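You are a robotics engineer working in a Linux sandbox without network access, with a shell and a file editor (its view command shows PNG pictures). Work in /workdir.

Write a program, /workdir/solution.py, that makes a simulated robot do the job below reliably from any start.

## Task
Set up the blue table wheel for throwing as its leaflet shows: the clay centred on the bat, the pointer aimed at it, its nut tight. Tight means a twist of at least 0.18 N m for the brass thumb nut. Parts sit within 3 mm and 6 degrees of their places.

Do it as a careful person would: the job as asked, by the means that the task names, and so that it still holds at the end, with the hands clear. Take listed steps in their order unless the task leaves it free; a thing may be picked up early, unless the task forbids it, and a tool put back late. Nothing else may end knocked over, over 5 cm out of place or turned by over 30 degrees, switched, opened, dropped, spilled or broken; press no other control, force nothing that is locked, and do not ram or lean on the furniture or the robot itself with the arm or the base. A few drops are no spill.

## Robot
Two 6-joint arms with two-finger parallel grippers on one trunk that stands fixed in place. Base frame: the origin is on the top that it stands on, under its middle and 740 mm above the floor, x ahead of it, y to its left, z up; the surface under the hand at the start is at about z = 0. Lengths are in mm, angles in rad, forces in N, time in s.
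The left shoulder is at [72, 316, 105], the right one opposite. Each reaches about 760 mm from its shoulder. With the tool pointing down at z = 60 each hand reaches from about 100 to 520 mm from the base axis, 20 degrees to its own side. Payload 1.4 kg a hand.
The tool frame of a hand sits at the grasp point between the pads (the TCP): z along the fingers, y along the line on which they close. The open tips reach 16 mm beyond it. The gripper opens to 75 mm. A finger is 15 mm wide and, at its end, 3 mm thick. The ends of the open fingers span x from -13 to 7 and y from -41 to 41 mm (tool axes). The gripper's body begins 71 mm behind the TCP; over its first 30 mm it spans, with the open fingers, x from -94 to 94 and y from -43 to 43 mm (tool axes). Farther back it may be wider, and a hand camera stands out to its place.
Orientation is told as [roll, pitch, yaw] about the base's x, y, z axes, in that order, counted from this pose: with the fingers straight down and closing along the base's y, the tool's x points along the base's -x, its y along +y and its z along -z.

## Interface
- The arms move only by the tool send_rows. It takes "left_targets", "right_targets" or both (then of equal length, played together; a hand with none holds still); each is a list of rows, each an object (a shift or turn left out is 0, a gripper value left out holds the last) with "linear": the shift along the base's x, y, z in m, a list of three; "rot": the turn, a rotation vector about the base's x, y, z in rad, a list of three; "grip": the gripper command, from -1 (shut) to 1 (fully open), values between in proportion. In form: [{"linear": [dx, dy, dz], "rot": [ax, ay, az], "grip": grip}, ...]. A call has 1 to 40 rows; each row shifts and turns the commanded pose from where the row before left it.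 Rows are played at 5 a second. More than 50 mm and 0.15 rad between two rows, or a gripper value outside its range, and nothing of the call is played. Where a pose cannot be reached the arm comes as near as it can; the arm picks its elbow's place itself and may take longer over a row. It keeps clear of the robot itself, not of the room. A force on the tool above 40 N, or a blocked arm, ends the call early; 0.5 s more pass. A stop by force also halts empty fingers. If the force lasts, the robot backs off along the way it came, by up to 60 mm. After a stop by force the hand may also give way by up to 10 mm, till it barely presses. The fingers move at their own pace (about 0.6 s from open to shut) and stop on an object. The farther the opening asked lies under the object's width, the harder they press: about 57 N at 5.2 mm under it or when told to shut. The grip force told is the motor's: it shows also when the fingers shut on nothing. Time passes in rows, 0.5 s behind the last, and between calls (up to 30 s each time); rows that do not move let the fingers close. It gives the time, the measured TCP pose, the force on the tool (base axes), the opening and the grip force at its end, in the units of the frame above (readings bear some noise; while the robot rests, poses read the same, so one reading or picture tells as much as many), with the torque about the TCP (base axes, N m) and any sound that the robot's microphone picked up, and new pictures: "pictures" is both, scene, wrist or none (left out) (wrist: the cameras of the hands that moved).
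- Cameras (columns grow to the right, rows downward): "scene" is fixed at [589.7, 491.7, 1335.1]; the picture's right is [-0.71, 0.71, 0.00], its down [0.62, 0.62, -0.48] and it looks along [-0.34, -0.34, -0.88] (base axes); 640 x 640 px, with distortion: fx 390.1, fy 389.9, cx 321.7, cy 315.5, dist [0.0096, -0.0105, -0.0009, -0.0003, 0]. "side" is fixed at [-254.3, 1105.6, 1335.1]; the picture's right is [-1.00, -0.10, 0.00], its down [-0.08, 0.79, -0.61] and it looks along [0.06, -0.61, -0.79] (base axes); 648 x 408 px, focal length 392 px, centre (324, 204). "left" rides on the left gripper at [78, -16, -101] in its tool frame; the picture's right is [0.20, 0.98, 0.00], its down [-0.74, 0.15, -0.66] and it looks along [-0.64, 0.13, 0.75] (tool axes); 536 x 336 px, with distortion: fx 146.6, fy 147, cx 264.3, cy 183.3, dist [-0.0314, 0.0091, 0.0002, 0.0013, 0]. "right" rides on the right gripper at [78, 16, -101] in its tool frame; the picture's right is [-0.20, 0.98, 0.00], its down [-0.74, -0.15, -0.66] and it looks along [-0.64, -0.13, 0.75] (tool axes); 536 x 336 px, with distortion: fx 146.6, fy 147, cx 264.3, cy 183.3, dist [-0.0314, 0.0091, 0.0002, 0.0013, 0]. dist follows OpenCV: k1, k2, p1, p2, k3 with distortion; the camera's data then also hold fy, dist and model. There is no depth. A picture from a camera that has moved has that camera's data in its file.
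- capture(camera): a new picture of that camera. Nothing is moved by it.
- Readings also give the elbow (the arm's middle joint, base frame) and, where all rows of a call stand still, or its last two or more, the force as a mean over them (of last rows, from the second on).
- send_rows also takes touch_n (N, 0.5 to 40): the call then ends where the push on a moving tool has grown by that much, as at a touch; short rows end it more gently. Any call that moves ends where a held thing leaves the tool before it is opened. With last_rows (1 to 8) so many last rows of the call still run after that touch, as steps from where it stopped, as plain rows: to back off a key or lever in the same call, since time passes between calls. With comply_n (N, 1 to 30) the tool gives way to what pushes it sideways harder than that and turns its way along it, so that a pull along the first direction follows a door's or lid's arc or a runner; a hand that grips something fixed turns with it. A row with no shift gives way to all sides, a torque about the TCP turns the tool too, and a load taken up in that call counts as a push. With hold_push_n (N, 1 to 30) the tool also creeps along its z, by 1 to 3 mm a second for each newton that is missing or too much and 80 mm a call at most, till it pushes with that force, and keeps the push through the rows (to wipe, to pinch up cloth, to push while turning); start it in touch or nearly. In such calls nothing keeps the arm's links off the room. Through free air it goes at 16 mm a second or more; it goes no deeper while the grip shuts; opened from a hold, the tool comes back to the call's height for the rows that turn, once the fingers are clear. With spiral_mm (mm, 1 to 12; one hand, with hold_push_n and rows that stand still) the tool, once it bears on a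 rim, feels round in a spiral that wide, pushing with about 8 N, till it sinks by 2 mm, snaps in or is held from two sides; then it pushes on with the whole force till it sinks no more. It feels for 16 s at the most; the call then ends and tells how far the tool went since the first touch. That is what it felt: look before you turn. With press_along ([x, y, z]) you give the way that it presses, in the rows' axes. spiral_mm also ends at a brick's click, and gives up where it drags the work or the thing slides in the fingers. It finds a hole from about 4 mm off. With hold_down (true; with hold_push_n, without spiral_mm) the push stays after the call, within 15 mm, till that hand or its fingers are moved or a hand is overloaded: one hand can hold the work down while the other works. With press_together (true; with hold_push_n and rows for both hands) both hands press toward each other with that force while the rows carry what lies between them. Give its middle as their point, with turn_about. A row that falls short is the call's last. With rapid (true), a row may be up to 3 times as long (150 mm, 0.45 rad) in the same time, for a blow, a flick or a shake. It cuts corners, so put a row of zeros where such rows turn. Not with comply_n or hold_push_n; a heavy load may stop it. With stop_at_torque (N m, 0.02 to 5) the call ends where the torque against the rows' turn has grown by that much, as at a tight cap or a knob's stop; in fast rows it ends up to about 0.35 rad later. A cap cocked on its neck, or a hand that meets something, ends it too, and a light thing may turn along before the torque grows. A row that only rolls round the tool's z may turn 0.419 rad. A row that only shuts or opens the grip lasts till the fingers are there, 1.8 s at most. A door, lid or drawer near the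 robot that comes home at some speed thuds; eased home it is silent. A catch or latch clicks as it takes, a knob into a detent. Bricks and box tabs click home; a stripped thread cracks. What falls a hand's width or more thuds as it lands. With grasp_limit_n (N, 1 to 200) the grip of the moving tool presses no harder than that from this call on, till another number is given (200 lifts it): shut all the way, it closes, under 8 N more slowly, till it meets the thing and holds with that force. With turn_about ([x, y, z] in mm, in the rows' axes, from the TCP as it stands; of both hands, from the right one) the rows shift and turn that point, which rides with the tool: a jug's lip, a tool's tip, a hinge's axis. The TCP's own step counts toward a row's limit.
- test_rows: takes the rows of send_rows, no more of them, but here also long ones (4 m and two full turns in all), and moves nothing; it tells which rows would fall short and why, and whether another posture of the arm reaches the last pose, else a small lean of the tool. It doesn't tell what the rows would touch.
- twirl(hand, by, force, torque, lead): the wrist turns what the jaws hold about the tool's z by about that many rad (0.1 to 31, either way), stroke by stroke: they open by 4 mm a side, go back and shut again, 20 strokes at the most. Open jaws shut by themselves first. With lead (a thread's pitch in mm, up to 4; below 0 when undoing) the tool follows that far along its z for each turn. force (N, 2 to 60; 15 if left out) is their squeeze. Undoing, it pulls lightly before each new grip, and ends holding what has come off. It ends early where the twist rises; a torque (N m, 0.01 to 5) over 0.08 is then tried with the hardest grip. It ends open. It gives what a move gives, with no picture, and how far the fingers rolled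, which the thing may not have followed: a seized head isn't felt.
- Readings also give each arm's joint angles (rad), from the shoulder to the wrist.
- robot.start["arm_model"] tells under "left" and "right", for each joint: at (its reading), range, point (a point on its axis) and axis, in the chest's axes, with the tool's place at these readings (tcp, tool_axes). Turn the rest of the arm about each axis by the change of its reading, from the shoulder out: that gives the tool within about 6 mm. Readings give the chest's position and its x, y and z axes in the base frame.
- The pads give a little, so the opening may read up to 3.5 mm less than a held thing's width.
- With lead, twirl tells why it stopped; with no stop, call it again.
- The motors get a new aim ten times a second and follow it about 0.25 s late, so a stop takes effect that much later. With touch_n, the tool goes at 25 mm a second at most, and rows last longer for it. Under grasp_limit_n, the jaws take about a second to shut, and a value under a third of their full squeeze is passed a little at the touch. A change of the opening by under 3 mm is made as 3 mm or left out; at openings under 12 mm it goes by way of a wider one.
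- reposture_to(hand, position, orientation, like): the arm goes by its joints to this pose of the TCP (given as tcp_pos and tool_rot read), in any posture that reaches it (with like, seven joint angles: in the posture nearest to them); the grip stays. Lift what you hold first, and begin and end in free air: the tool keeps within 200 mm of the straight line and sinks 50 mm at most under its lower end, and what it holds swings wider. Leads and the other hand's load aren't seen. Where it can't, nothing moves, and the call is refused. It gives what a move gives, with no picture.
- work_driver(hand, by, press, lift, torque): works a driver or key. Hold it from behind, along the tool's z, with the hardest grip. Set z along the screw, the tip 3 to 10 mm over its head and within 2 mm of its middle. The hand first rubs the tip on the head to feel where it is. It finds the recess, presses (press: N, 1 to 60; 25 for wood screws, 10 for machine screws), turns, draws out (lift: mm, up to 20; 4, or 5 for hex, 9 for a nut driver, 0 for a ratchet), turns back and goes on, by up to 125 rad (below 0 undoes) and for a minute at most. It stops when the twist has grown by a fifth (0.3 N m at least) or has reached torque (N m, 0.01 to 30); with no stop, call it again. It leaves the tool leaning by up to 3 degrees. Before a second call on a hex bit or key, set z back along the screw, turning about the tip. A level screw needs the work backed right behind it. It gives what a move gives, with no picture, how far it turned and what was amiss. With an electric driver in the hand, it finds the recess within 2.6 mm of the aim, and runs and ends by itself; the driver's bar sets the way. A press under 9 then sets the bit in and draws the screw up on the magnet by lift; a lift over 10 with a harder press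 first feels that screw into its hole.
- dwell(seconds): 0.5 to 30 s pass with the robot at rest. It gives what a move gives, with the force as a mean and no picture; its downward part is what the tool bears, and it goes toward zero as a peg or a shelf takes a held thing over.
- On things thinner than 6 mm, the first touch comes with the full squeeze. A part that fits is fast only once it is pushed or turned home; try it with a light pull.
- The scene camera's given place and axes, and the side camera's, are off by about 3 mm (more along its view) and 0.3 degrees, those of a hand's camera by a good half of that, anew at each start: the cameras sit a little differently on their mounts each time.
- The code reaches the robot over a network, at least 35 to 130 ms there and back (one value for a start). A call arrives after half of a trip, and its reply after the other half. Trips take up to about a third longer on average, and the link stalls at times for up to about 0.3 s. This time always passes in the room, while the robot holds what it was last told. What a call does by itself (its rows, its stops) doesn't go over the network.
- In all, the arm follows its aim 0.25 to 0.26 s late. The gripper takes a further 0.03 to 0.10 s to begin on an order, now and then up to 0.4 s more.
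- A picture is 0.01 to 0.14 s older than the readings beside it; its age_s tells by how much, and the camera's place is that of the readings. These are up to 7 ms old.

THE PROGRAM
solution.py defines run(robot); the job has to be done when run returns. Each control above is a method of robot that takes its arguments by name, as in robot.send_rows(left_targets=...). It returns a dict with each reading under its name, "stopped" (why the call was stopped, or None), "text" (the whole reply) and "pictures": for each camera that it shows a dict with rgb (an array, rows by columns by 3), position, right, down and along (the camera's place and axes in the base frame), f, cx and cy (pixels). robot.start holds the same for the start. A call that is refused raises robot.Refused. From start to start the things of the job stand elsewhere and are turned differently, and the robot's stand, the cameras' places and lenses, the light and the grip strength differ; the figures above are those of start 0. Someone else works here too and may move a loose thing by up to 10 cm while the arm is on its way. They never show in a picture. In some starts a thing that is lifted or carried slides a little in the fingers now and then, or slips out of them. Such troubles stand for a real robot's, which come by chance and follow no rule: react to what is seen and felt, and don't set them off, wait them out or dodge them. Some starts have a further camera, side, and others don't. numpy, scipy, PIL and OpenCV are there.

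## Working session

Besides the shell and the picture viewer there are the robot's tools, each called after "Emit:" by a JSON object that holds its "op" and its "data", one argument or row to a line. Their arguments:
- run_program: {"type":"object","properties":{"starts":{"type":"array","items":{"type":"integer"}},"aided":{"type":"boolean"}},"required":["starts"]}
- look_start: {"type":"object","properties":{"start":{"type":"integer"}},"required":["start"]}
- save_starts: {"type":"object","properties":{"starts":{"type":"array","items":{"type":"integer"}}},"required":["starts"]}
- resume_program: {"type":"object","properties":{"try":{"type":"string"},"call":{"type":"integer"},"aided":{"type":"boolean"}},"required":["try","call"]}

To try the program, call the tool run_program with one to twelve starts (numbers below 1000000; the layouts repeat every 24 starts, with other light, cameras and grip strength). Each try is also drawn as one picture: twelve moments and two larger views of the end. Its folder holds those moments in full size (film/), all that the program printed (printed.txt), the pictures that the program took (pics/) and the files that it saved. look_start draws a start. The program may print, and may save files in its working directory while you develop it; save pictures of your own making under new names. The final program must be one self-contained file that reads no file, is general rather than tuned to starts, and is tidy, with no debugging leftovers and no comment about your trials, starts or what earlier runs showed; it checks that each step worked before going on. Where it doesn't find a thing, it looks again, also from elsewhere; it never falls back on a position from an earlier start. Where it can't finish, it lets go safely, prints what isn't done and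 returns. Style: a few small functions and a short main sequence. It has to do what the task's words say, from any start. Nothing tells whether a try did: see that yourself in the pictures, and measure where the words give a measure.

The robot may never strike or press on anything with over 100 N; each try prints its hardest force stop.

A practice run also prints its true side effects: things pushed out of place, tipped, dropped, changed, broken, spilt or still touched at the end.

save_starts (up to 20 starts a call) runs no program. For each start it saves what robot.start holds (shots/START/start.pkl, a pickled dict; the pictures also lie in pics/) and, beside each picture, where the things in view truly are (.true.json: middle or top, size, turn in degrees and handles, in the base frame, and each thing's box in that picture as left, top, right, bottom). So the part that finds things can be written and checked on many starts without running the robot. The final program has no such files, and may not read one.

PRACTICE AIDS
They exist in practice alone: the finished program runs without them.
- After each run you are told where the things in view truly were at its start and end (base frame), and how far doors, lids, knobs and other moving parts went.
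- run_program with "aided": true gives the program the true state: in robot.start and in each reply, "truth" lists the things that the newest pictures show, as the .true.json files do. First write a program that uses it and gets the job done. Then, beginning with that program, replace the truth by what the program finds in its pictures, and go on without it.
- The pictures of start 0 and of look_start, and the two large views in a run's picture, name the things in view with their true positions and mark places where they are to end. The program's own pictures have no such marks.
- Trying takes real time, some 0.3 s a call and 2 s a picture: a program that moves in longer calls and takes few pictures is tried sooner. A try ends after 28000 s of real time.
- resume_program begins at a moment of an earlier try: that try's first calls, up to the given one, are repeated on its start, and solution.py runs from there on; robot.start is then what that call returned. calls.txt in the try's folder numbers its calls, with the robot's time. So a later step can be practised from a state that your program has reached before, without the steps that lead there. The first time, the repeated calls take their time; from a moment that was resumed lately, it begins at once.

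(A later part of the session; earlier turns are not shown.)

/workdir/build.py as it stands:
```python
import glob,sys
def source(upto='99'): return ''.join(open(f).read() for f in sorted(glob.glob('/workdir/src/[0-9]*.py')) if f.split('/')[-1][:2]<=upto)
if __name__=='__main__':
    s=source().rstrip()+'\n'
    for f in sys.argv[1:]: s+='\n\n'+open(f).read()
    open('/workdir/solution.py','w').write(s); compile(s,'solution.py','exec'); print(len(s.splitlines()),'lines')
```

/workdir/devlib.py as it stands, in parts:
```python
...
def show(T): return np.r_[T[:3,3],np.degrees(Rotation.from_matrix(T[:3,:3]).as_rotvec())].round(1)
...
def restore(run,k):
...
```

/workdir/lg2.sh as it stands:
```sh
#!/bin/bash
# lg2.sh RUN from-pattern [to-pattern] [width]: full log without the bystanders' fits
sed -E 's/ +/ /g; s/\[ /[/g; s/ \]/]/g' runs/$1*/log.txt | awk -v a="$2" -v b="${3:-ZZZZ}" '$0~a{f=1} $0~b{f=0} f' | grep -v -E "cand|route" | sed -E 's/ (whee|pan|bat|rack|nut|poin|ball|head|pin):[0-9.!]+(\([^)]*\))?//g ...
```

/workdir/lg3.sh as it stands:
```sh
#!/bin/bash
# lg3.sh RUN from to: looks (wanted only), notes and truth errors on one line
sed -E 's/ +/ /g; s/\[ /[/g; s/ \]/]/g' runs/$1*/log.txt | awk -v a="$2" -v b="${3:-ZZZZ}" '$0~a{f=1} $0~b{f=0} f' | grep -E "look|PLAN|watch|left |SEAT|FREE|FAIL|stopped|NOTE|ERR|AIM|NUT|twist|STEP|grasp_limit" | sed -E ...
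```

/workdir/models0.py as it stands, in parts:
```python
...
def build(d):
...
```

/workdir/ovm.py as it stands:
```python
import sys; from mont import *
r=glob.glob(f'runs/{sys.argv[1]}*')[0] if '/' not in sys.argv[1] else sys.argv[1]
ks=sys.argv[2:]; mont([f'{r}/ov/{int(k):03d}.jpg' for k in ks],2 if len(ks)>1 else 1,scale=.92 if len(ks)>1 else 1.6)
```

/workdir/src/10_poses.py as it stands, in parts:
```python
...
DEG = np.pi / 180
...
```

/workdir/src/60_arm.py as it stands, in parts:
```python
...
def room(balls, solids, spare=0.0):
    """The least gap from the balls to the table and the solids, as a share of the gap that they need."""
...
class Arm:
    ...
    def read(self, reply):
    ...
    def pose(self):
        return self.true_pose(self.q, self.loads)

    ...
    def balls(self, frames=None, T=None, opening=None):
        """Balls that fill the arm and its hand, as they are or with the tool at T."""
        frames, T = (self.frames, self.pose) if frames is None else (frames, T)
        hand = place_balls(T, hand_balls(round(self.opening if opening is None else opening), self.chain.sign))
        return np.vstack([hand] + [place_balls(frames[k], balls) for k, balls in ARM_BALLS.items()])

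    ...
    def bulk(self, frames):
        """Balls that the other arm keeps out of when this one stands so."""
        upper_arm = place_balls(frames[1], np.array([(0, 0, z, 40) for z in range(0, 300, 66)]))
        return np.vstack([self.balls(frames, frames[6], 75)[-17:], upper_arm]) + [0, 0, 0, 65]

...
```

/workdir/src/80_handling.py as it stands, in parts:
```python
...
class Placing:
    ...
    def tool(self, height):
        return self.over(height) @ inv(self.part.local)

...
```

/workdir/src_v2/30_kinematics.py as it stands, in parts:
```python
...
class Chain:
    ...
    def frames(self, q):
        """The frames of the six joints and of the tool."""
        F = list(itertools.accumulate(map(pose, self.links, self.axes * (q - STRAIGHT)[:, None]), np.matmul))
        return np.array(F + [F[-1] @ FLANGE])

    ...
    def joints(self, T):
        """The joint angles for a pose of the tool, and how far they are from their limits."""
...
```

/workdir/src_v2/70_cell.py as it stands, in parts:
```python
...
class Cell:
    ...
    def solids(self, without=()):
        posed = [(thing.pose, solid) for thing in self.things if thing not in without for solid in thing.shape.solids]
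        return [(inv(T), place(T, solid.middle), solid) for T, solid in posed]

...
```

```bash
cd /workdir && ./lg3.sh 028_start50 "STEP first pin" ZZZ 170;  ./lg3.sh 028_start48 "STEP first pan" ZZZ 150 | head -48
```

```text
STEP first pin
PLAN pin right 0.67 False [-7.2 0. 17.7 0. 130. 0.]
 look96 r RACK:0.65 PIN:0.62 | ERR rack [-2.7 -1.6 -0.1 0.2 0.] pin [-2.4 -1.1 0. 0.2 0.]
 look98 r RACK:0.65 PIN:0.73 | ERR rack [-2.7 -1.5 -0. 0.2 0.] pin [-2.3 -1. 0.2 0.1 0.]
 look100 r PIN:0.69 | ERR pin [-2.2 -0.9 0.2 0.1 0.]
 look106 r PIN:0.76 | ERR pin [-2.2 -1.5 -0.2 0.1 0.]
107 r {'grasp_limit_n': 200} w 10.5 52.5 
 look110 r PIN*:0.72 | ERR pin [-1.9 -1. 0.1 0.3 0.]
 look112 r PIN*:0.90 HEAD:0.77 | ERR pin [-1. -0.1 1.6 0.8 1.] head [0. -0.3 0.7 0.1 0.]
 look114 r PIN*:0.84 HEAD:0.82 | ERR pin [-1.1 0.1 1.2 0.2 1.] head [0. -0.3 0.7 0.1 0.]
 look116 r PIN*:0.82 HEAD:0.77 | ERR pin [-1.2 -0.4 1.7 0.7 0.] head [-0. -0.4 0.7 0.2 0.]
 look118 r PIN*:0.90 HEAD:0.74([-0.1 0.2 0.1]1.6) | ERR pin [-1.2 -0.1 1. 0.5 0.] head [-0.1 -0.1 0.8 1.1 1.]
 left [0.04 -0.34 0.32]
 SEAT [0.04 -0.34 0.32 1.36 -0.5 0.8]
 look121 r PIN:0.66([-0.9 -0.6 -1.2]0.1) HEAD:0.79([-0.1 -0.1 0.]1.2) | ERR pin [-1.6 -0.8 -0.4 0.1 0.] head [-0.2 -0.3 0.8 0.1 0.]
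 FREE [-0.87 -0.57 -1.25 -0.09 -0.04 -0.]
STEP second pin
PLAN pin right 0.83 False [-3.6 0. 19.4 0. 150. 0.]
 look123 r RACK:0.75 PIN:0.80 | ERR rack [-2.6 -1.4 0. 0.2 0.] pin [-2.6 -1.6 -0. 0.2 0.]
 look125 r RACK:0.75!6 PIN:0.84 | ERR rack [-2.6 -1.3 0. 0.1 0.] pin [-2.5 -1.6 0. 0.2 0.]
 look128 r PIN:0.62 | ERR pin [-2.6 -1.7 0. 0.2 0.]
 look133 r PIN:0.55 | ERR pin [-2.6 -1.7 0.1 0.2 0.]
134 r {'grasp_limit_n': 200} w 10.5 52.8 
 look137 r PIN*:0.49 | ERR pin [-2.6 -1.4 1. 0.4 0.]
 look139 r PIN*:0.53 HEAD:0.75 | ERR pin [-0.8 -0.3 1. 1. 1.] head [-0.3 -0.4 0.8 0.2 0.]
 look142 r PIN*:0.36 HEAD:0.72 | ERR pin [-0.4 -0.7 0.7 0.1 0.] head [-0.3 -0.4 0.8 0.2 0.]
 look145 r PIN*:0.44 HEAD:0.72 | ERR pin [-0.8 -0.5 0.8 0.1 0.] head [-0.4 -0.6 0.8 0.3 0.]
 look147 r PIN*:0.79 HEAD:0.75([-0. 0.2 0.]2.1) | ERR pin [-0.8 -0.7 0.6 0.5 0.] head [-0.4 -0.8 -0.2 2.3 2.]
 left [-0.21 0.47 1.02]
 SEAT [-0.21 0.47 1.02 -2.09 -0.14 -0.62]
 look150 r PIN:0.63([-3.1 1.3 -2.9]0.1) HEAD:0.70([-0.2 0.4 0.]2.2) | ERR pin [-3.7 0.3 -2.1 0.2 0.] head [-0.6 0. 0.9 0.2 0.]
 FREE [-3.07 1.42 -2.92 0.07 -0.06 -0.03]
NOTE off its seat
FAILED neither hand can take the pin to its place


STEP first pan half
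PLAN pan left 0.9 False [17.2 117.9 34.9 13.5 169.6 -17.]
 look16 l PAN:0.18([1.1 0.4 0.]0.0) | ERR pan [75.9 -4.7 0.2 0.2 0.]
NOTE the pan is not where it was
 look18 l
PLAN pan left 0.9 False [17.2 117.9 34.9 13.5 169.6 -17.]
 look20 l PAN:0.83([1.5 -0.9 -0.1]6.0) | ERR pan [6.4 1.2 0. 0.3 0.]
 look23 l PAN:0.78([1.3 -0.4 -0.]0.1) | ERR pan [6.2 1.3 -0.1 0.3 0.]
 look25 l PAN:0.79([1.2 -0.4 -0.]0.1) | ERR pan [6.2 1.4 -0.1 0.3 0.]
 look28 l PAN:0.78([0.9 -0.2 -0.]0.1) | ERR pan [6.2 1.5 -0.2 0.2 0.]
29 l {'grasp_limit_n': 200} w 5.0 56.9 
 look32 l PAN*:0.75([-1. -0.2 -1.1]0.5) | ERR pan [6.2 1.6 0.2 0.1 0.]
 look34 l PAN*:0.75 WHEE:0.89 | ERR pan [-2.8 6.2 1.7 0.6 1.]
 look37 l PAN*:0.80([5.5 0.2 2.7]2.0) WHEE:0.89 | ERR pan [-2.7 4.7 1.2 1.6 1.]
 look40 l PAN*:0.77 WHEE:0.88 | ERR pan [-2.7 4.3 1.7 0.4 0.]
41 l {'touch_n': 5} w 4.7 57.4 @ 5 (left hand): TOUCH
 look42 l PAN*:0.77 WHEE:0.91 | ERR pan [-2.4 4.5 1.2 0.4 1.]
 left [3.15 -0.39 16.36]
 look44 l PAN*:0.77 WHEE:0.90 | ERR pan [-1.7 4.5 1.6 0.3 0.]
 look46 r WHEE:0.86 | ERR
 watch -0.4 [387.4 91.4 224.1 -94.2 94.2 49.]
 look47 l PAN*:0.77 WHEE:0.90 | ERR pan [-1.1 4.7 0.9 0.3 0.]
 look48 r WHEE:0.82 PAN:0.80 | ERR pan [-1. 4.7 0.7 0.3 0.]
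 look50 l PAN*:0.77 WHEE:0.91 | ERR pan [-1.2 4.9 0.9 0.2 0.]
 look51 r WHEE:0.83 PAN:0.79 | ERR pan [-1. 4.9 0.7 0.2 0.]
 look55 l PAN*:0.77 WHEE:0.92 | ERR pan [-0.4 5. 0.4 0.3 1.]
 look56 r WHEE:0.86 PAN:0.79 | ERR pan [-0.5 5. 0.3 0.3 1.]
57 l {'touch_n': 5} w 4.7 57.0 @ 5 (left hand): TOUCH
 look58 l PAN*:0.77 WHEE:0.88 | ERR pan [-1. 4.9 -0. 0.5 1.]
 look59 r WHEE:0.86 PAN:0.83 | ERR pan [-1.1 4.9 0.2 0.5 1.]
 left [2.44 -1.46 15.35]
 look61 l PAN*:0.77 WHEE:0.88 | ERR pan [-1.8 3.2 0.5 0.4 0.]
 look62 r WHEE:0.83 PAN:0.81 | ERR pan [-1.4 3.4 0.2 0.4 0.]
 look63 l PAN*:0.79 WHEE:0.86 | ERR pan [-1.4 3.4 0.2 0.4 0.]
 look64 r WHEE:0.85 PAN:0.82 | ERR pan [-1.3 3.5 0.2 0.4 0.]
 look66 l PAN*:0.80 WHEE:0.91 | ERR pan [-0.6 4.4 0.6 0.1 0.]
 look67 r WHEE:0.83 PAN:0.80 | ERR pan [-0.7 4.4 0.5 0.1 0.]
 look71 l PAN*:0.79 WHEE:0.90 | ERR pan [-0.5 4.2 0.7 0.2 0.]
 look72 r WHEE:0.88 PAN:0.82 | ERR pan [-0.6 4.2 0.6 0.2 0.]
73 l {'touch_n': 5} w 4.7 56.8 @ 6 (left hand): TOUCH
 look74 l PAN*:0.80 WHEE:0.90 | ERR pan [-0. 4.4 -0.1 0.6 1.]
 look75 r WHEE:0.85 PAN:0.81 | ERR pan [-0.2 4.4 0.1 0.6 1.]
 left [3.4 -0.83 15.42]
 look77 l PAN*:0.79 WHEE:0.89 | ERR pan [-0.9 3.8 0.9 0.4 0.]
 look78 r WHEE:0.85 PAN:0.80 | ERR pan [-0.8 3.8 0.7 0.4 0.]
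 look79 l PAN*:0.79 WHEE:0.89 | ERR pan [-0.8 3.9 0.7 0.4 0.]
 look80 r WHEE:0.86 PAN:0.81 | ERR pan [-0.8 3.9 0.7 0.4 0.]
```

```bash
cd /workdir && ./lg3.sh 028_start59 "STEP nut" ZZZ 170 | tail -n +22 | head -75
```

```text
 look414 l NUT:0.59([-0.7 0.2 -0.2]11.2) | ERR nut [-3.6 0.5 -0.5 0.1 180.]
 look418 l NUT:0.50([-0.4 0.1 -0.1]1.2) | ERR nut [-3.5 0.7 -0.7 0.1 180.]
 look421 l NUT:0.50 | ERR nut [-3.3 0.8 -0.9 0.1 180.]
422 l {'touch_n': 10} w 46.6 0.0 @ 3 (left hand): TOUCH
 look423 l NUT:0.45 | ERR nut [-3.2 0.9 -0.9 0.1 180.]
424 l {'grasp_limit_n': 200} w 0.0 44.6 ['head pan, tilt: [0.3, 0.932]']
NOTE the fingers missed the nut
 look427 r
PLAN nut left 0.79 False [-4.9 4.9 19.7 50.5 121.9 -23.5]
 look430 l NUT:0.57([1.3 1.1 -0.3]7.8) | ERR nut [-2.5 -0.8 -0.8 0.1 180.]
 look433 l NUT:0.59([0.4 0.6 -0.1]2.0) | ERR nut [-2.4 -0.4 -1. 0.1 180.]
 look439 l NUT:0.54 | ERR nut [-2.4 -0.4 -1. 0.1 180.]
 look444 l NUT:0.51 | ERR nut [-2.2 -0.4 -1. 0.1 180.]
445 l {'grasp_limit_n': 200} w 25.7 58.0 ['head pan, tilt: [0.3, 0.932]']
 look448 l NUT*:0.56([-4.3 -0.1 0.2]6.8) | ERR nut [-1.7 -1.5 1. 5.7 179.]
 look450 l NUT*:0.63 POST:0.80 | ERR nut [-3. -0.9 -0.2 2.6 175.] post [-1.1 -0.8 0.8 2.2 2.]
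 look453 l NUT*:0.52 POST:0.79 | ERR nut [-3.1 -1.4 -0.6 2.3 175.] post [-1. -0.9 0.8 2.2 2.]
 look456 l NUT*:0.56 POST:0.85 | ERR nut [-3.2 -1.7 -0. 2.4 174.] post [-1.1 -1.2 0.8 2.1 2.]
 look458 l NUT*:0.70 POST:0.87([-0. -0.1 -0.]2.2) | ERR nut [-4.2 -2.7 -0.6 4.1 176.] post [-0.9 -1.7 0.8 0.2 1.]
 left [1.06 0.66 3.]
 look461 l NUT*:0.63 POST:0.84([-0. 0.1 -0.]1.8) | ERR nut [-4.2 -2.8 -0.6 1.5 174.] post [0.1 -2.3 0.7 1.9 3.]
 left [0.82 0.1 3.09]
462 l {'hold_push_n': 8, 'spiral_mm': 3, 'press_along': [0, 0, -1]} w 25.7 57.7 ['the left tool went since the first touch: [2.3, 1.2, -0.4]', 'head pan, tilt: [0.3, 0.93
 look463 l NUT*:0.67 POST:0.87 | ERR nut [-3.8 -2.5 -1.2 5.2 177.] post [-0.2 -1.5 0.7 2.6 3.]
 left after spiral [3.18 -0.2 2.61]
 look465 l NUT*:0.63 POST:0.84([0. -0.1 0.]1.7) | ERR nut [-4.2 -1.9 -0.6 1.8 174.] post [3.4 -1.6 0.7 2.8 2.]
 look466 l NUT*:0.65 POST:0.86 | ERR nut [-4.2 -1.8 -0.6 1.9 174.] post [3.4 -1.6 0.7 2.8 2.]
 look471 l NUT*:0.56 POST:0.81([-0.3 -0.1 0.1]3.6) | ERR nut [-4. -1.2 -0.3 3.2 169.] post [-1.1 -1.2 0.8 1.9 2.]
 look477 l NUT*:0.62 POST:0.85 | ERR nut [-4. -2. -0.3 2. 173.] post [-1.3 -1.2 0.8 2.1 2.]
478 l {'touch_n': 5} w 25.7 57.4 @ 7 (left hand): TOUCH
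 look479 l NUT*:0.62 POST:0.85 | ERR nut [-3.4 -1.8 -0.3 4. 175.] post [-1.1 -1.3 0.8 1.9 2.]
 left [5.71 -2.11 3.42]
 look481 l NUT*:0.59 POST:0.83 | ERR nut [-3.9 -2.6 0.1 3.6 174.] post [-1.3 -1.5 0.7 1.9 2.]
 look482 l NUT*:0.64 POST:0.86 | ERR nut [-4. -2.5 0. 3.3 174.] post [-1.3 -1.5 0.7 1.9 2.]
 look484 l NUT*:0.59 POST:0.85 | ERR nut [-4.4 -2.6 0.3 1.8 173.] post [-1.3 -1.4 0.7 1.9 2.]
 look487 l NUT*:0.55 POST:0.83 | ERR nut [-4.4 -1.9 0.5 1.7 173.] post [-1.1 -1.2 0.7 2. 2.]
488 l {'touch_n': 5} w 25.7 58.4 @ 6 (left hand): TOUCH
 look489 l NUT*:0.62 POST:0.81([-0.1 0.1 -0.]1.3) | ERR nut [-3.7 -2.4 -0.1 4. 174.] post [-4.2 -1.6 0.7 1.3 1.]
 left [6.29 -0.23 3.72]
 look491 l NUT*:0.51 POST:0.90 | ERR nut [-4.4 -1.7 0. 3.7 174.] post [-1.2 -1.3 0.6 2. 2.]
 look492 l NUT*:0.53 POST:0.85 | ERR nut [-4.4 -1.7 -0. 3.7 174.] post [-1.2 -1.3 0.6 2. 2.]
 look494 l NUT*:0.57 POST:0.85 | ERR nut [-4.3 -1.5 0.7 1.9 173.] post [-1.2 -1.2 0.6 2. 2.]
 look498 l NUT*:0.69 POST:0.86 | ERR nut [-3.8 -1.7 0.3 1.8 173.] post [-1. -1.1 0.6 2. 2.]
 look500 l NUT*:0.62 POST:0.85([-0.1 -0. -0.]2.9) | ERR nut [-4.1 -1.8 -0.5 4.2 175.] post [-0.9 -1.3 0.6 1.4 1.]
 left [-0.18 -0.35 3.35]
501 l {'hold_push_n': 8, 'spiral_mm': 3, 'press_along': [0, 0, -1]} w 25.7 58.1 ['the left tool went since the first touch: [2.2, 0.8, -0.5]', 'head pan, tilt: [0.3, 0.93
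 look502 l NUT*:0.60 POST:0.83([-0.3 0.1 -0.]1.7) | ERR nut [-3.3 -2.1 -0.7 8.8 175.] post [-0.2 -1.6 0.5 3. 3.]
 left after spiral [1.63 -0.01 3.36]
 look504 l NUT*:0.56 POST:0.84([0. -0.1 -0.]1.8) | ERR nut [-4.9 -1.8 -0.2 5.7 176.] post [3.8 -1.6 0.5 3.5 2.]
 look505 l NUT*:0.62 POST:0.83 | ERR nut [-4.8 -1.8 -0.2 5.7 176.] post [3.6 -1.6 0.5 3.4 2.]
 look510 l NUT*:0.57 POST:0.69 | ERR nut [-4. -1.5 -0.2 3.3 169.] post [2.4 -0.8 0.5 2.5 2.]
 look513 l NUT*:0.58 POST:0.83([-0.1 0. 0.]3.2) | ERR nut [-4.2 -1.6 0.4 2.7 170.] post [-1.4 -1.4 0.6 1.9 2.]
 look515 l NUT*:0.69 POST:0.84([-0.1 -0.1 0.]1.4) | ERR nut [-4.1 -2.3 -0.7 3.8 174.] post [-0.7 -1.8 0.6 0.7 1.]
 left [4.76 0.29 3.03]
 look517 l NUT*:0.59 POST:0.83([-0. 0.2 0.]1.4) | ERR nut [-3.4 -2. 0.3 2.6 174.] post [-1.3 -1.2 0.6 1.8 2.]
 look518 l NUT*:0.67 POST:0.81 | ERR nut [-3.5 -2. 0.4 2.5 174.] post [-1.3 -1.2 0.6 1.8 2.]
 look520 l NUT*:0.66([-0.1 0.1 -2.8]10.1) POST:0.82 | ERR nut [-4.6 -1.7 1.7 8.5 173.] post [-1.3 -1.2 0.6 1.8 2.]
 look525 l NUT*:0.56 POST:0.87 | ERR nut [-4.8 -1. 1.2 2. 176.] post [-1.2 -1. 0.7 1.8 2.]
 look527 l NUT*:0.60 POST:0.87([-0.3 0. -0.]3.2) | ERR nut [-4.1 -1.5 0.7 3.6 174.] post [-0.7 -0.6 0.6 2.4 2.]
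 left [-1.44 -1.3 5.55]
528 l {'hold_push_n': 8, 'spiral_mm': 3, 'press_along': [0, 0, -1]} w 25.7 58.0 ['the left tool went since the first touch: [1.4, 1.1, -0.3]', 'head pan, tilt: [0.3, 0.93
 look529 l NUT*:0.68 POST:0.84([-0.5 0.3 -0.1]2.0) | ERR nut [-3.7 -1.1 0.8 9.2 168.] post [0.1 -1. 0.4 4.1 3.]
 left after spiral [0.57 -1.08 6.04]
 look531 l NUT*:0.66 POST:0.87([-0. -0.1 0.]1.5) | ERR nut [-4. -1.2 1.1 6.6 171.] post [0.5 -1.3 0.5 3. 2.]
FAILED the nut does not go into its place
```

```bash
cd /workdir && ./lg2.sh 028_start59 "STEP nut" "look414" 200 | grep -v "^ ERR" | cut -c1-170 | grep -v -E "^[0-9]+ t.* n1 at"; grep -E "watch|NOTE" runs/028_start5[89]/log.txt; grep "cand pan" runs/028_start48/log.txt | tail -5
```

```text
STEP nut
PLAN nut right 0.61 True [-4.1 0. 21.5 0. 155. 0.]
374 t574.9 l n18 at [318.2 421. 262.6] want [-148.1 290.3 32.6] lag [0.4 -0.3 -1.] F [1.2 0.2 2.2] M [-0.01, -0.04, -0.04] w 38.4 0.0 ['head pan, tilt: [0.3, 0.932]']
375 t581.0 r n26 at [569.4 -150.6 54.8] want [247.4 264.7 -213.9] lag [-0.3 -0.3 1.7] F [-4.2 -0.9 -0.9] M [-0.02, -0.02, 0.04] w 46.3 0.1 ['head pan, tilt: [0.3, 0.932]'
 look376 r [-0.8 -0.3 -1.4 -0.1 0.3 -0.] NUT:0.80([-0. -0.1 -0.]2.4)
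 look378 r [-0.2 0.3 -0. 0.1 0. -0.] NUT:0.77
 look380 r [-0.8 1. -0.8 0.1 0.2 0.1] NUT:0.79
381 t586.8 r n3 {'touch_n': 10} at [569.4 -149.7 22.] want [-0.5 -1.5 -16.7] lag [-0.2 1.3 0.6] F [0.8 1. 0.7] M [-0.01, 0.03, 0.0] w 46.3 0.0 ['head pan, tilt: [0.3, 0.9
382 t587.6 r n1 {'touch_n': 10} at [568.9 -150.7 20.2] want [-0. -0.9 -0.5] lag [-0.5 -0.1 -1.3] F [3.1 1. 1.1] M [-0.03, 0.03, -0.03] w 46.3 0.0 ['head pan, tilt: [0.3, 
383 t588.4 r n1 {'touch_n': 10} at [569.9 -151.2 21.9] want [0.2 -0.2 0.6] lag [0.8 -0.3 1.] F [-2.5 -0.5 0.8] M [0.01, -0.02, 0.0] w 46.3 0.0 ['head pan, tilt: [0.3, 0.9
384 t589.1 r n1 {'touch_n': 10} at [569.3 -151.2 20.9] want [-0.4 0.1 -0.4] lag [-0.3 -0.1 -0.6] F [1.2 0.5 -0.6] M [0.0, 0.01, 0.0] w 46.3 0.1 ['head pan, tilt: [0.3, 0.
 look385 r [0.1 -0.1 -1.1 -0.1 0.1 0.2] NUT:0.76
386 t591.0 r n1 {'grasp_limit_n': 200} at [569.8 -150.9 21.] want [0. 0. 0.] lag [0.4 0.4 1.2] F [1.7 0. 2.6] M [-0.03, 0.03, 0.0] w 24.7 58.1 ['head pan, tilt: [0.3, 0.9
387 t592.0 r n2 at [569.4 -150.5 29.7] want [0.1 -0. 10.7] lag [-0.5 0.4 -1.9] F [-3.4 -1.5 -1.4] M [0.01, -0.01, 0.0] w 24.7 58.1 ['head pan, tilt: [0.3, 0.932]']
 look389 r [-0. -0. -0. 0. 0. -0.] NUT*:0.88
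390 t596.6 r n20 at [460.4 -50. 67.7] want [-297.5 153.2 -5.1] lag [188.9 -50.7 28.] F [0. 0.5 0.2] M [0.04, 0.0, -0.02] w 0.0 43.3 @ 10 (right hand): the held thing left
NOTE the nut slipped out of the fingers
391 t598.4 r n6 at [428.4 -48.9 169.8] want [-32.1 0.6 102.7] lag [0.6 0.6 -1.2] F [-0.3 -1.4 -1.2] M [0.04, -0.01, 0.02] w 74.9 0.1 ['head pan, tilt: [0.3, 0.932]']
 look392 r [0.3 0.7 -0.6 0.3 0. -0.2] post:0.91
PLAN nut left 0.83 False [-4.4 4.5 20.3 52.4 126.5 -21.7]
393 t604.3 r n19 at [317.5 -421.8 265.9] want [-109. -365.3 97.6] lag [0.1 -1.3 1.3] F [1.1 -1.5 1.5] M [-0.03, 0.04, 0.01] w 74.9 0.1 ['head pan, tilt: [0.3, 0.932]']
394 t612.9 l n38 at [523.3 -114.8 53.] want [187.5 -548.4 -201.6] lag [0.6 0.6 0.7] F [-2.9 3.2 -1.] M [-0.03, 0.04, -0.02] w 46.4 0.0 ['head pan, tilt: [0.3, 0.932]']
 look395 l [0.9 -0.8 0.8 -0.1 -0.4 -0.2] NUT:0.61([0. 0.6 -0.1]4.6)
 look398 l [-2.8 -1.7 -0.5 -0. 0.1 -0.4] NUT:0.60([-1.1 0.4 -0.]4.9)
 look400 l [-0.7 -0.6 0.6 -0. -0.1 -0.1] NUT:0.59([-0.9 -0.1 -0.]7.2)
401 t619.4 l n4 {'touch_n': 10} at [523.2 -112.7 20.6] want [0.8 1.8 -19.7] lag [0.8 0.3 0.4] F [-2.4 2.2 -0.5] M [-0.02, -0.01, 0.0] w 46.4 0.0 ['head pan, tilt: [0.3, 0
402 t620.2 l n1 {'touch_n': 10} at [522.6 -112.2 18.5] want [-0.7 -0.4 -0.3] lag [0.2 0.8 -1.8] F [1.5 -0.4 4.5] M [0.13, -0.03, 0.06] w 46.4 0.0 ['head pan, tilt: [0.3, 
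403 t620.9 l n1 {'touch_n': 10} at [521.3 -113.4 18.9] want [-0.3 -0.6 1.] lag [-1.1 -0.6 -0.6] F [-1.4 2.1 1.6] M [0.05, 0.0, 0.05] w 46.4 0.1 ['head pan, tilt: [0.3, 0.
404 t621.7 l n1 {'touch_n': 10} at [521.6 -113.3 19.3] want [0.5 0.1 0.8] lag [-0.2 0. -0.4] F [-2.8 1.8 -1.3] M [0.0, -0.01, 0.0] w 46.4 0.0 ['head pan, tilt: [0.3, 0.93
405 t622.5 l n1 {'touch_n': 10} at [521.8 -114. 19.6] want [0.3 0. 0.4] lag [-0.1 -0.7 -0.] F [1.9 -1.5 0.9] M [0.0, 0.05, 0.0] w 46.4 0.0 ['head pan, tilt: [0.3, 0.932]'
 look406 l [0.5 1.2 -0.5 0.2 -0. 0.2] NUT:0.50
407 t624.6 l n1 {'grasp_limit_n': 200} at [522.6 -112.8 20.9] want [0. 0. 0.] lag [0.3 0.1 1.8] F [0.3 -0.7 0.7] M [0.02, -0.01, 0.01] w 0.0 44.7 ['head pan, tilt: [0.3, 
NOTE the fingers missed the nut
408 t635.1 l n40 at [307.2 393.4 317.5] want [-198.7 514.5 289.5] lag [0.7 0.4 0.1] F [-0.5 -0.2 -1.7] M [0.01, -0.01, -0.02] w 0.0 44.2 ['head pan, tilt: [0.3, 0.932]']
409 t637.5 l n9 at [317.1 420.1 264.7] want [9.9 28.1 -54.7] lag [-0.6 -0.4 0.5] F [1.7 0.7 0.5] M [0.0, 0.01, 0.0] w 0.0 44.8 ['head pan, tilt: [0.3, 0.932]']
410 t641.7 r n18 at [488.4 -118.1 171.9] want [171.8 296.3 -98.1] lag [-1.2 0.4 1.] F [-2.6 -1.4 -1.8] M [0.01, -0.01, 0.06] w 74.9 0.0 ['head pan, tilt: [0.3, 0.932]']
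 look411 r [-0.1 -0.1 0.4 0.1 -0. -0.]
PLAN nut left 0.79 False [-4.9 4.9 19.7 50.5 121.9 -23.5]
412 t647.0 r n17 at [319.2 -419.2 263.6] want [-167.1 -296.1 95.4] lag [1. 1.1 -0.5] F [1.9 -0.6 1.6] M [0.0, 0.0, -0.03] w 74.9 0.0 ['head pan, tilt: [0.3, 0.932]']
413 t655.8 l n39 at [532.8 -133.6 52.7] want [199.2 -565.4 -203.1] lag [-0.1 0.2 1.] F [-1. -0.5 1.5] M [0.01, 0.01, -0.02] w 46.6 0.0 ['head pan, tilt: [0.3, 0.932]']
runs/028_start58/log.txt:NOTE the ball slipped out of the fingers
runs/028_start58/log.txt:   watch -0.04 [384.7 224.7 237.9  48.6 117.3 -25.3]
runs/028_start58/log.txt:NOTE the nut slipped out of the fingers
runs/028_start59/log.txt:   watch -0.0 [383.4 228.4 238.   48.6 117.3 -25.3]
runs/028_start59/log.txt:NOTE off its seat
runs/028_start59/log.txt:NOTE the nut slipped out of the fingers
runs/028_start59/log.txt:NOTE the fingers missed the nut
runs/028_start59/log.txt:NOTE the fingers missed the nut
      cand pan [407. 521.   0.   0.   0.   0.] 0.55 0.84 2
      cand pan [363.5 510.5   0.    0.    0.  135. ] 0.65 0.26 1
      cand pan [300.5 396.5   0.    0.    0.  -15. ] 0.62 0.77 1
      cand pan [300.5 393.5   0.    0.    0.  -45. ] 0.61 0.62 1
      cand pan [372.5 489.5   0.    0.    0.  135. ] 0.6 0.22 1
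```

```bash
cd /workdir && cat > e3.py <<'EOF'
import build,sys,collections; exec(build.source('90')); exec(open('devlib.py').read())
def log(*a): pass
run,k=sys.argv[1],int(sys.argv[2]); c,arm,view,w=restore(run,k); part,base=w; helper=arm.other
point=part.pose[:3,3]-16*Z; print(point,arm.side,show(arm.pose))
taken=[arm.bulk(arm.frames)]; S=c.solids()
for d in (100,140,190):
  for tilt in (25,40,55,70):
    row=[]
    for h in np.arange(-30,151,30):
        T=tool(point,h*DEG,tilt*DEG)@pose((-40,0,-d)); q,m=helper.chain.joints(T); B=helper.balls(helper.chain.frames(q),T,75)
        row.append(f'h{h}:{m:.2f}/{room(B,S):.1f}/{room(B,taken):.1f}')
    print(d,tilt,' '.join(row))
print(helper.chain.joints(tool(point,60*DEG,55*DEG)@pose((-40,0,-140))))
EOF
python e3.py 028_start59 450; ./lg3.sh 028_start59 "STEP post" "STEP nut" 150 | grep -v -E "look.*(RACK|POIN:|POST:[0-9.]+ \|)" | head -50
```

```text
[471.09 135.8  203.1 ] left [465.1 136.4 239.   -1.5 134.9  -1.6]
100 25 h-30:-2.06/1.0/-35.9 h0:-1.79/1.0/-39.9 h30:-1.62/1.0/-36.8 h60:-1.61/1.0/-45.9 h90:-1.76/1.0/-51.4 h120:-2.03/1.0/-49.1 h150:-2.31/1.0/-39.6
100 40 h-30:-1.90/1.0/-44.1 h0:-1.23/1.0/-37.9 h30:-0.82/1.0/-44.9 h60:-0.80/1.0/-50.2 h90:-1.17/1.0/-45.0 h120:-1.82/1.0/-33.8 h150:-2.49/1.0/-33.6
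100 55 h-30:-1.76/1.0/-39.6 h0:-0.62/1.0/-31.7 h30:0.04/1.0/-39.6 h60:0.07/1.0/-36.8 h90:-0.52/1.0/-25.8 h120:-1.63/1.0/-24.2 h150:-2.64/1.0/-23.0
100 70 h-30:-1.68/1.0/-39.3 h0:0.05/1.0/-26.5 h30:0.92/1.0/-41.3 h60:0.97/1.0/-25.4 h90:0.19/1.0/-6.0 h120:-1.50/1.0/-8.5 h150:-2.73/1.0/-4.1
140 25 h-30:-2.28/1.0/-70.7 h0:-1.95/1.0/-53.1 h30:-1.75/1.0/-72.2 h60:-1.74/1.0/-85.9 h90:-1.92/1.0/-79.0 h120:-2.24/1.0/-60.0 h150:-2.58/1.0/-57.2
140 40 h-30:-2.11/1.0/-70.2 h0:-1.35/1.0/-55.9 h30:-0.88/1.0/-70.8 h60:-0.85/1.0/-65.1 h90:-1.28/1.0/-45.8 h120:-2.02/1.0/-46.7 h150:-2.76/1.0/-46.5
140 55 h-30:-1.96/1.0/-56.4 h0:-0.71/1.0/-41.9 h30:0.07/1.0/-70.5 h60:0.11/1.0/-30.7 h90:-0.59/1.0/-19.2 h120:-1.82/1.0/-23.5 h150:-2.90/1.0/-15.9
140 70 h-30:-1.87/1.0/-38.5 h0:-0.00/1.0/-51.3 h30:1.05/1.0/-65.6 h60:1.10/1.0/-15.0 h90:0.17/1.0/1.0 h120:-1.69/1.0/1.0 h150:-2.98/1.0/1.0
190 25 h-30:-2.57/1.0/-79.3 h0:-2.18/1.0/-54.5 h30:-1.93/1.0/-82.9 h60:-1.92/1.0/-75.5 h90:-2.14/1.0/-53.2 h120:-2.52/1.0/-53.3 h150:-2.93/1.0/-55.8
190 40 h-30:-2.39/1.0/-77.7 h0:-1.53/1.0/-60.8 h30:-0.98/1.0/-76.1 h60:-0.95/1.0/-45.9 h90:-1.45/1.0/-33.2 h120:-2.29/1.0/-39.5 h150:-3.11/1.0/-27.9
190 55 h-30:-2.22/1.0/-36.6 h0:-0.85/1.0/-32.8 h30:0.06/1.0/-33.4 h60:0.11/1.0/-4.9 h90:-0.71/1.0/-0.8 h120:-2.07/1.0/-2.0 h150:-3.24/1.0/1.0
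190 70 h-30:-2.10/1.0/-14.7 h0:-0.14/1.0/-40.1 h30:1.00/1.0/-39.5 h60:1.10/1.0/1.0 h90:0.07/1.0/1.0 h120:-1.92/1.0/1.0 h150:-3.30/1.0/1.0
(array([ 0.7 ,  0.5 ,  0.65,  1.06,  1.29, -0.21]), np.float64(0.10903422472711838))

STEP post
PLAN post right 0.8 False [-5. 0. 70.7 0. 130. 0.]
221 r {'grasp_limit_n': 200} w 11.0 58.1 ['head pan, tilt: [0.3, 0.932]']
 look224 r POST*:0.90([-0.5 -0.2 -0.5]1.5) | ERR post [-0.5 -0.6 0.6 0.4 0.]
 look227 l WHEE:0.69 | ERR
 watch -0.0 [383.4 228.4 238. 48.6 117.3 -25.3]
 look228 r POST*:0.86 WHEE:0.76 | ERR post [-0.6 -1.3 0.8 0.4 0.]
 look234 r POST*:0.82 WHEE:0.76 | ERR post [-0.2 -1.7 0.9 0. 0.]
 look240 r POST*:0.82 WHEE:0.77 | ERR post [0. -1.6 0.9 0. 0.]
242 r {'touch_n': 5} w 11.0 57.6 @ 4 (right hand): TOUCH
 look243 r POST*:0.90 WHEE:0.76 | ERR post [-0.3 -2. 0.5 0.1 0.]
 left [0.12 2.25 30.11]
245 r {'hold_push_n': 8, 'spiral_mm': 3, 'press_along': [0, 0, -1]} w 11.0 57.8 @ 3 (right hand): it sank and bears again, or is held from two sides; 
 look246 r POST*:0.77 WHEE:0.79 | ERR post [0.3 -0.4 0.4 7.8 7.]
 left after spiral [12.67 19.31 0.74]
 look249 r POST*:0.79 WHEE:0.74 | ERR post [0.2 -0.5 0.8 7.2 7.]
 look251 r POST*:0.80 WHEE:0.77 | ERR post [0.2 -0.5 0.8 7.1 7.]
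 look254 r POST*:0.86 WHEE:0.77 | ERR post [-0.3 -1.5 0.6 0.2 0.]
 look261 r POST*:0.85 WHEE:0.78 | ERR post [-0.1 -1.1 -0.3 0.4 0.]
263 r {'touch_n': 5} w 11.0 58.6 @ 3 (right hand): TOUCH
 look264 r POST*:0.81 WHEE:0.80 | ERR post [-0.3 -0.6 0.4 0.1 1.]
 left [-0.1 -1.02 26.83]
267 r {'touch_n': 7} w 11.0 58.4 @ 6 (right hand): TOUCH
 look268 r POST*:0.83 WHEE:0.81 | ERR post [0.2 -1.2 -0. 0.3 0.]
 left [0.66 -0.2 27.73]
 look271 r POST*:0.84 WHEE:0.72!5 | ERR post [-0.6 -1.1 0.3 8. 2.]
 look272 l WHEE:0.58!5 POST:0.76([2.2 0. -4.6]5.0) | ERR post [-0. -0.5 1.5 3.5 2.]
 left after spiral [2.26 -0.5 1.33]
 SEAT [2.35 -0.5 1.33 0.19 -3.52 -2.72]
 look276 r POST:0.87([0.7 -1.2 0.]1.2) WHEE:0.69!5 | ERR post [1. -1.1 0.3 0.4 0.]
 FREE [0.71 -1.2 0.05 0.02 0.37 -1.13]
STEP pointer
PLAN pointer left 0.31 True [-0.6 0. 18.5 0. 180. 0.]
288 l {'grasp_limit_n': 200} w 21.2 58.4 ['head pan, tilt: [0.3, 0.932]']
 look291 l POIN*:0.49([-0.1 -0.1 -0.2]1.2) | ERR pointer [0.2 -0.4 2.2 1.7 0.]
 look293 l POIN*:0.51 | ERR pointer [2.5 0.1 4. 1.3 2.]
 look296 l POIN*:0.47 | ERR pointer [2.5 0.5 4.5 0.8 2.]
 look300 l POIN*:0.42 | ERR pointer [2.9 1.1 3.9 0.3 3.]
301 l {'touch_n': 3} w 21.2 57.9 @ 2 (left hand): TOUCH
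 look302 l POIN*:0.45 | ERR pointer [3. 1.1 4. 0.4 3.]
 left [0.12 0.31 5.13]
 SEAT [0.12 0.31 5.13 0.16 -0.29 0.06]
 FREE [-0.26 0.21 0.07 -0.01 0.1 0.9]
PLAN pointer left 0.88 False [5.4 -0. 19.7 -171.7 0. 54.1]
316 l {'grasp_limit_n': 200} w 21.4 58.1 ['head pan, tilt: [0.3, 0.932]']
 look319 l POIN*:0.53([-0.3 -0.2 0.3]1.3) | ERR pointer [1. -0.1 0.7 1.9 0.]
 look321 l POIN*:0.65 POST:0.75([-0.6 -0.2 0.3]1.3) | ERR pointer [0.2 -0.8 0.9 1.2 3.] post [0.2 -1.7 0.6 0.4 0.]
328 l {'touch_n': 5} w 21.4 57.9 @ 18 (left hand): TOUCH
 look329 l POIN*:0.63 POST:0.76([-0.1 0. 0.1]1.3) | ERR pointer [-0.2 -0.5 0.4 0.6 1.] post [-1.7 -0.2 0.7 0.5 1.]
```

```bash
cd /workdir && python ovm.py 028_start59 240 241 271 300
```

```text
(no output)
```

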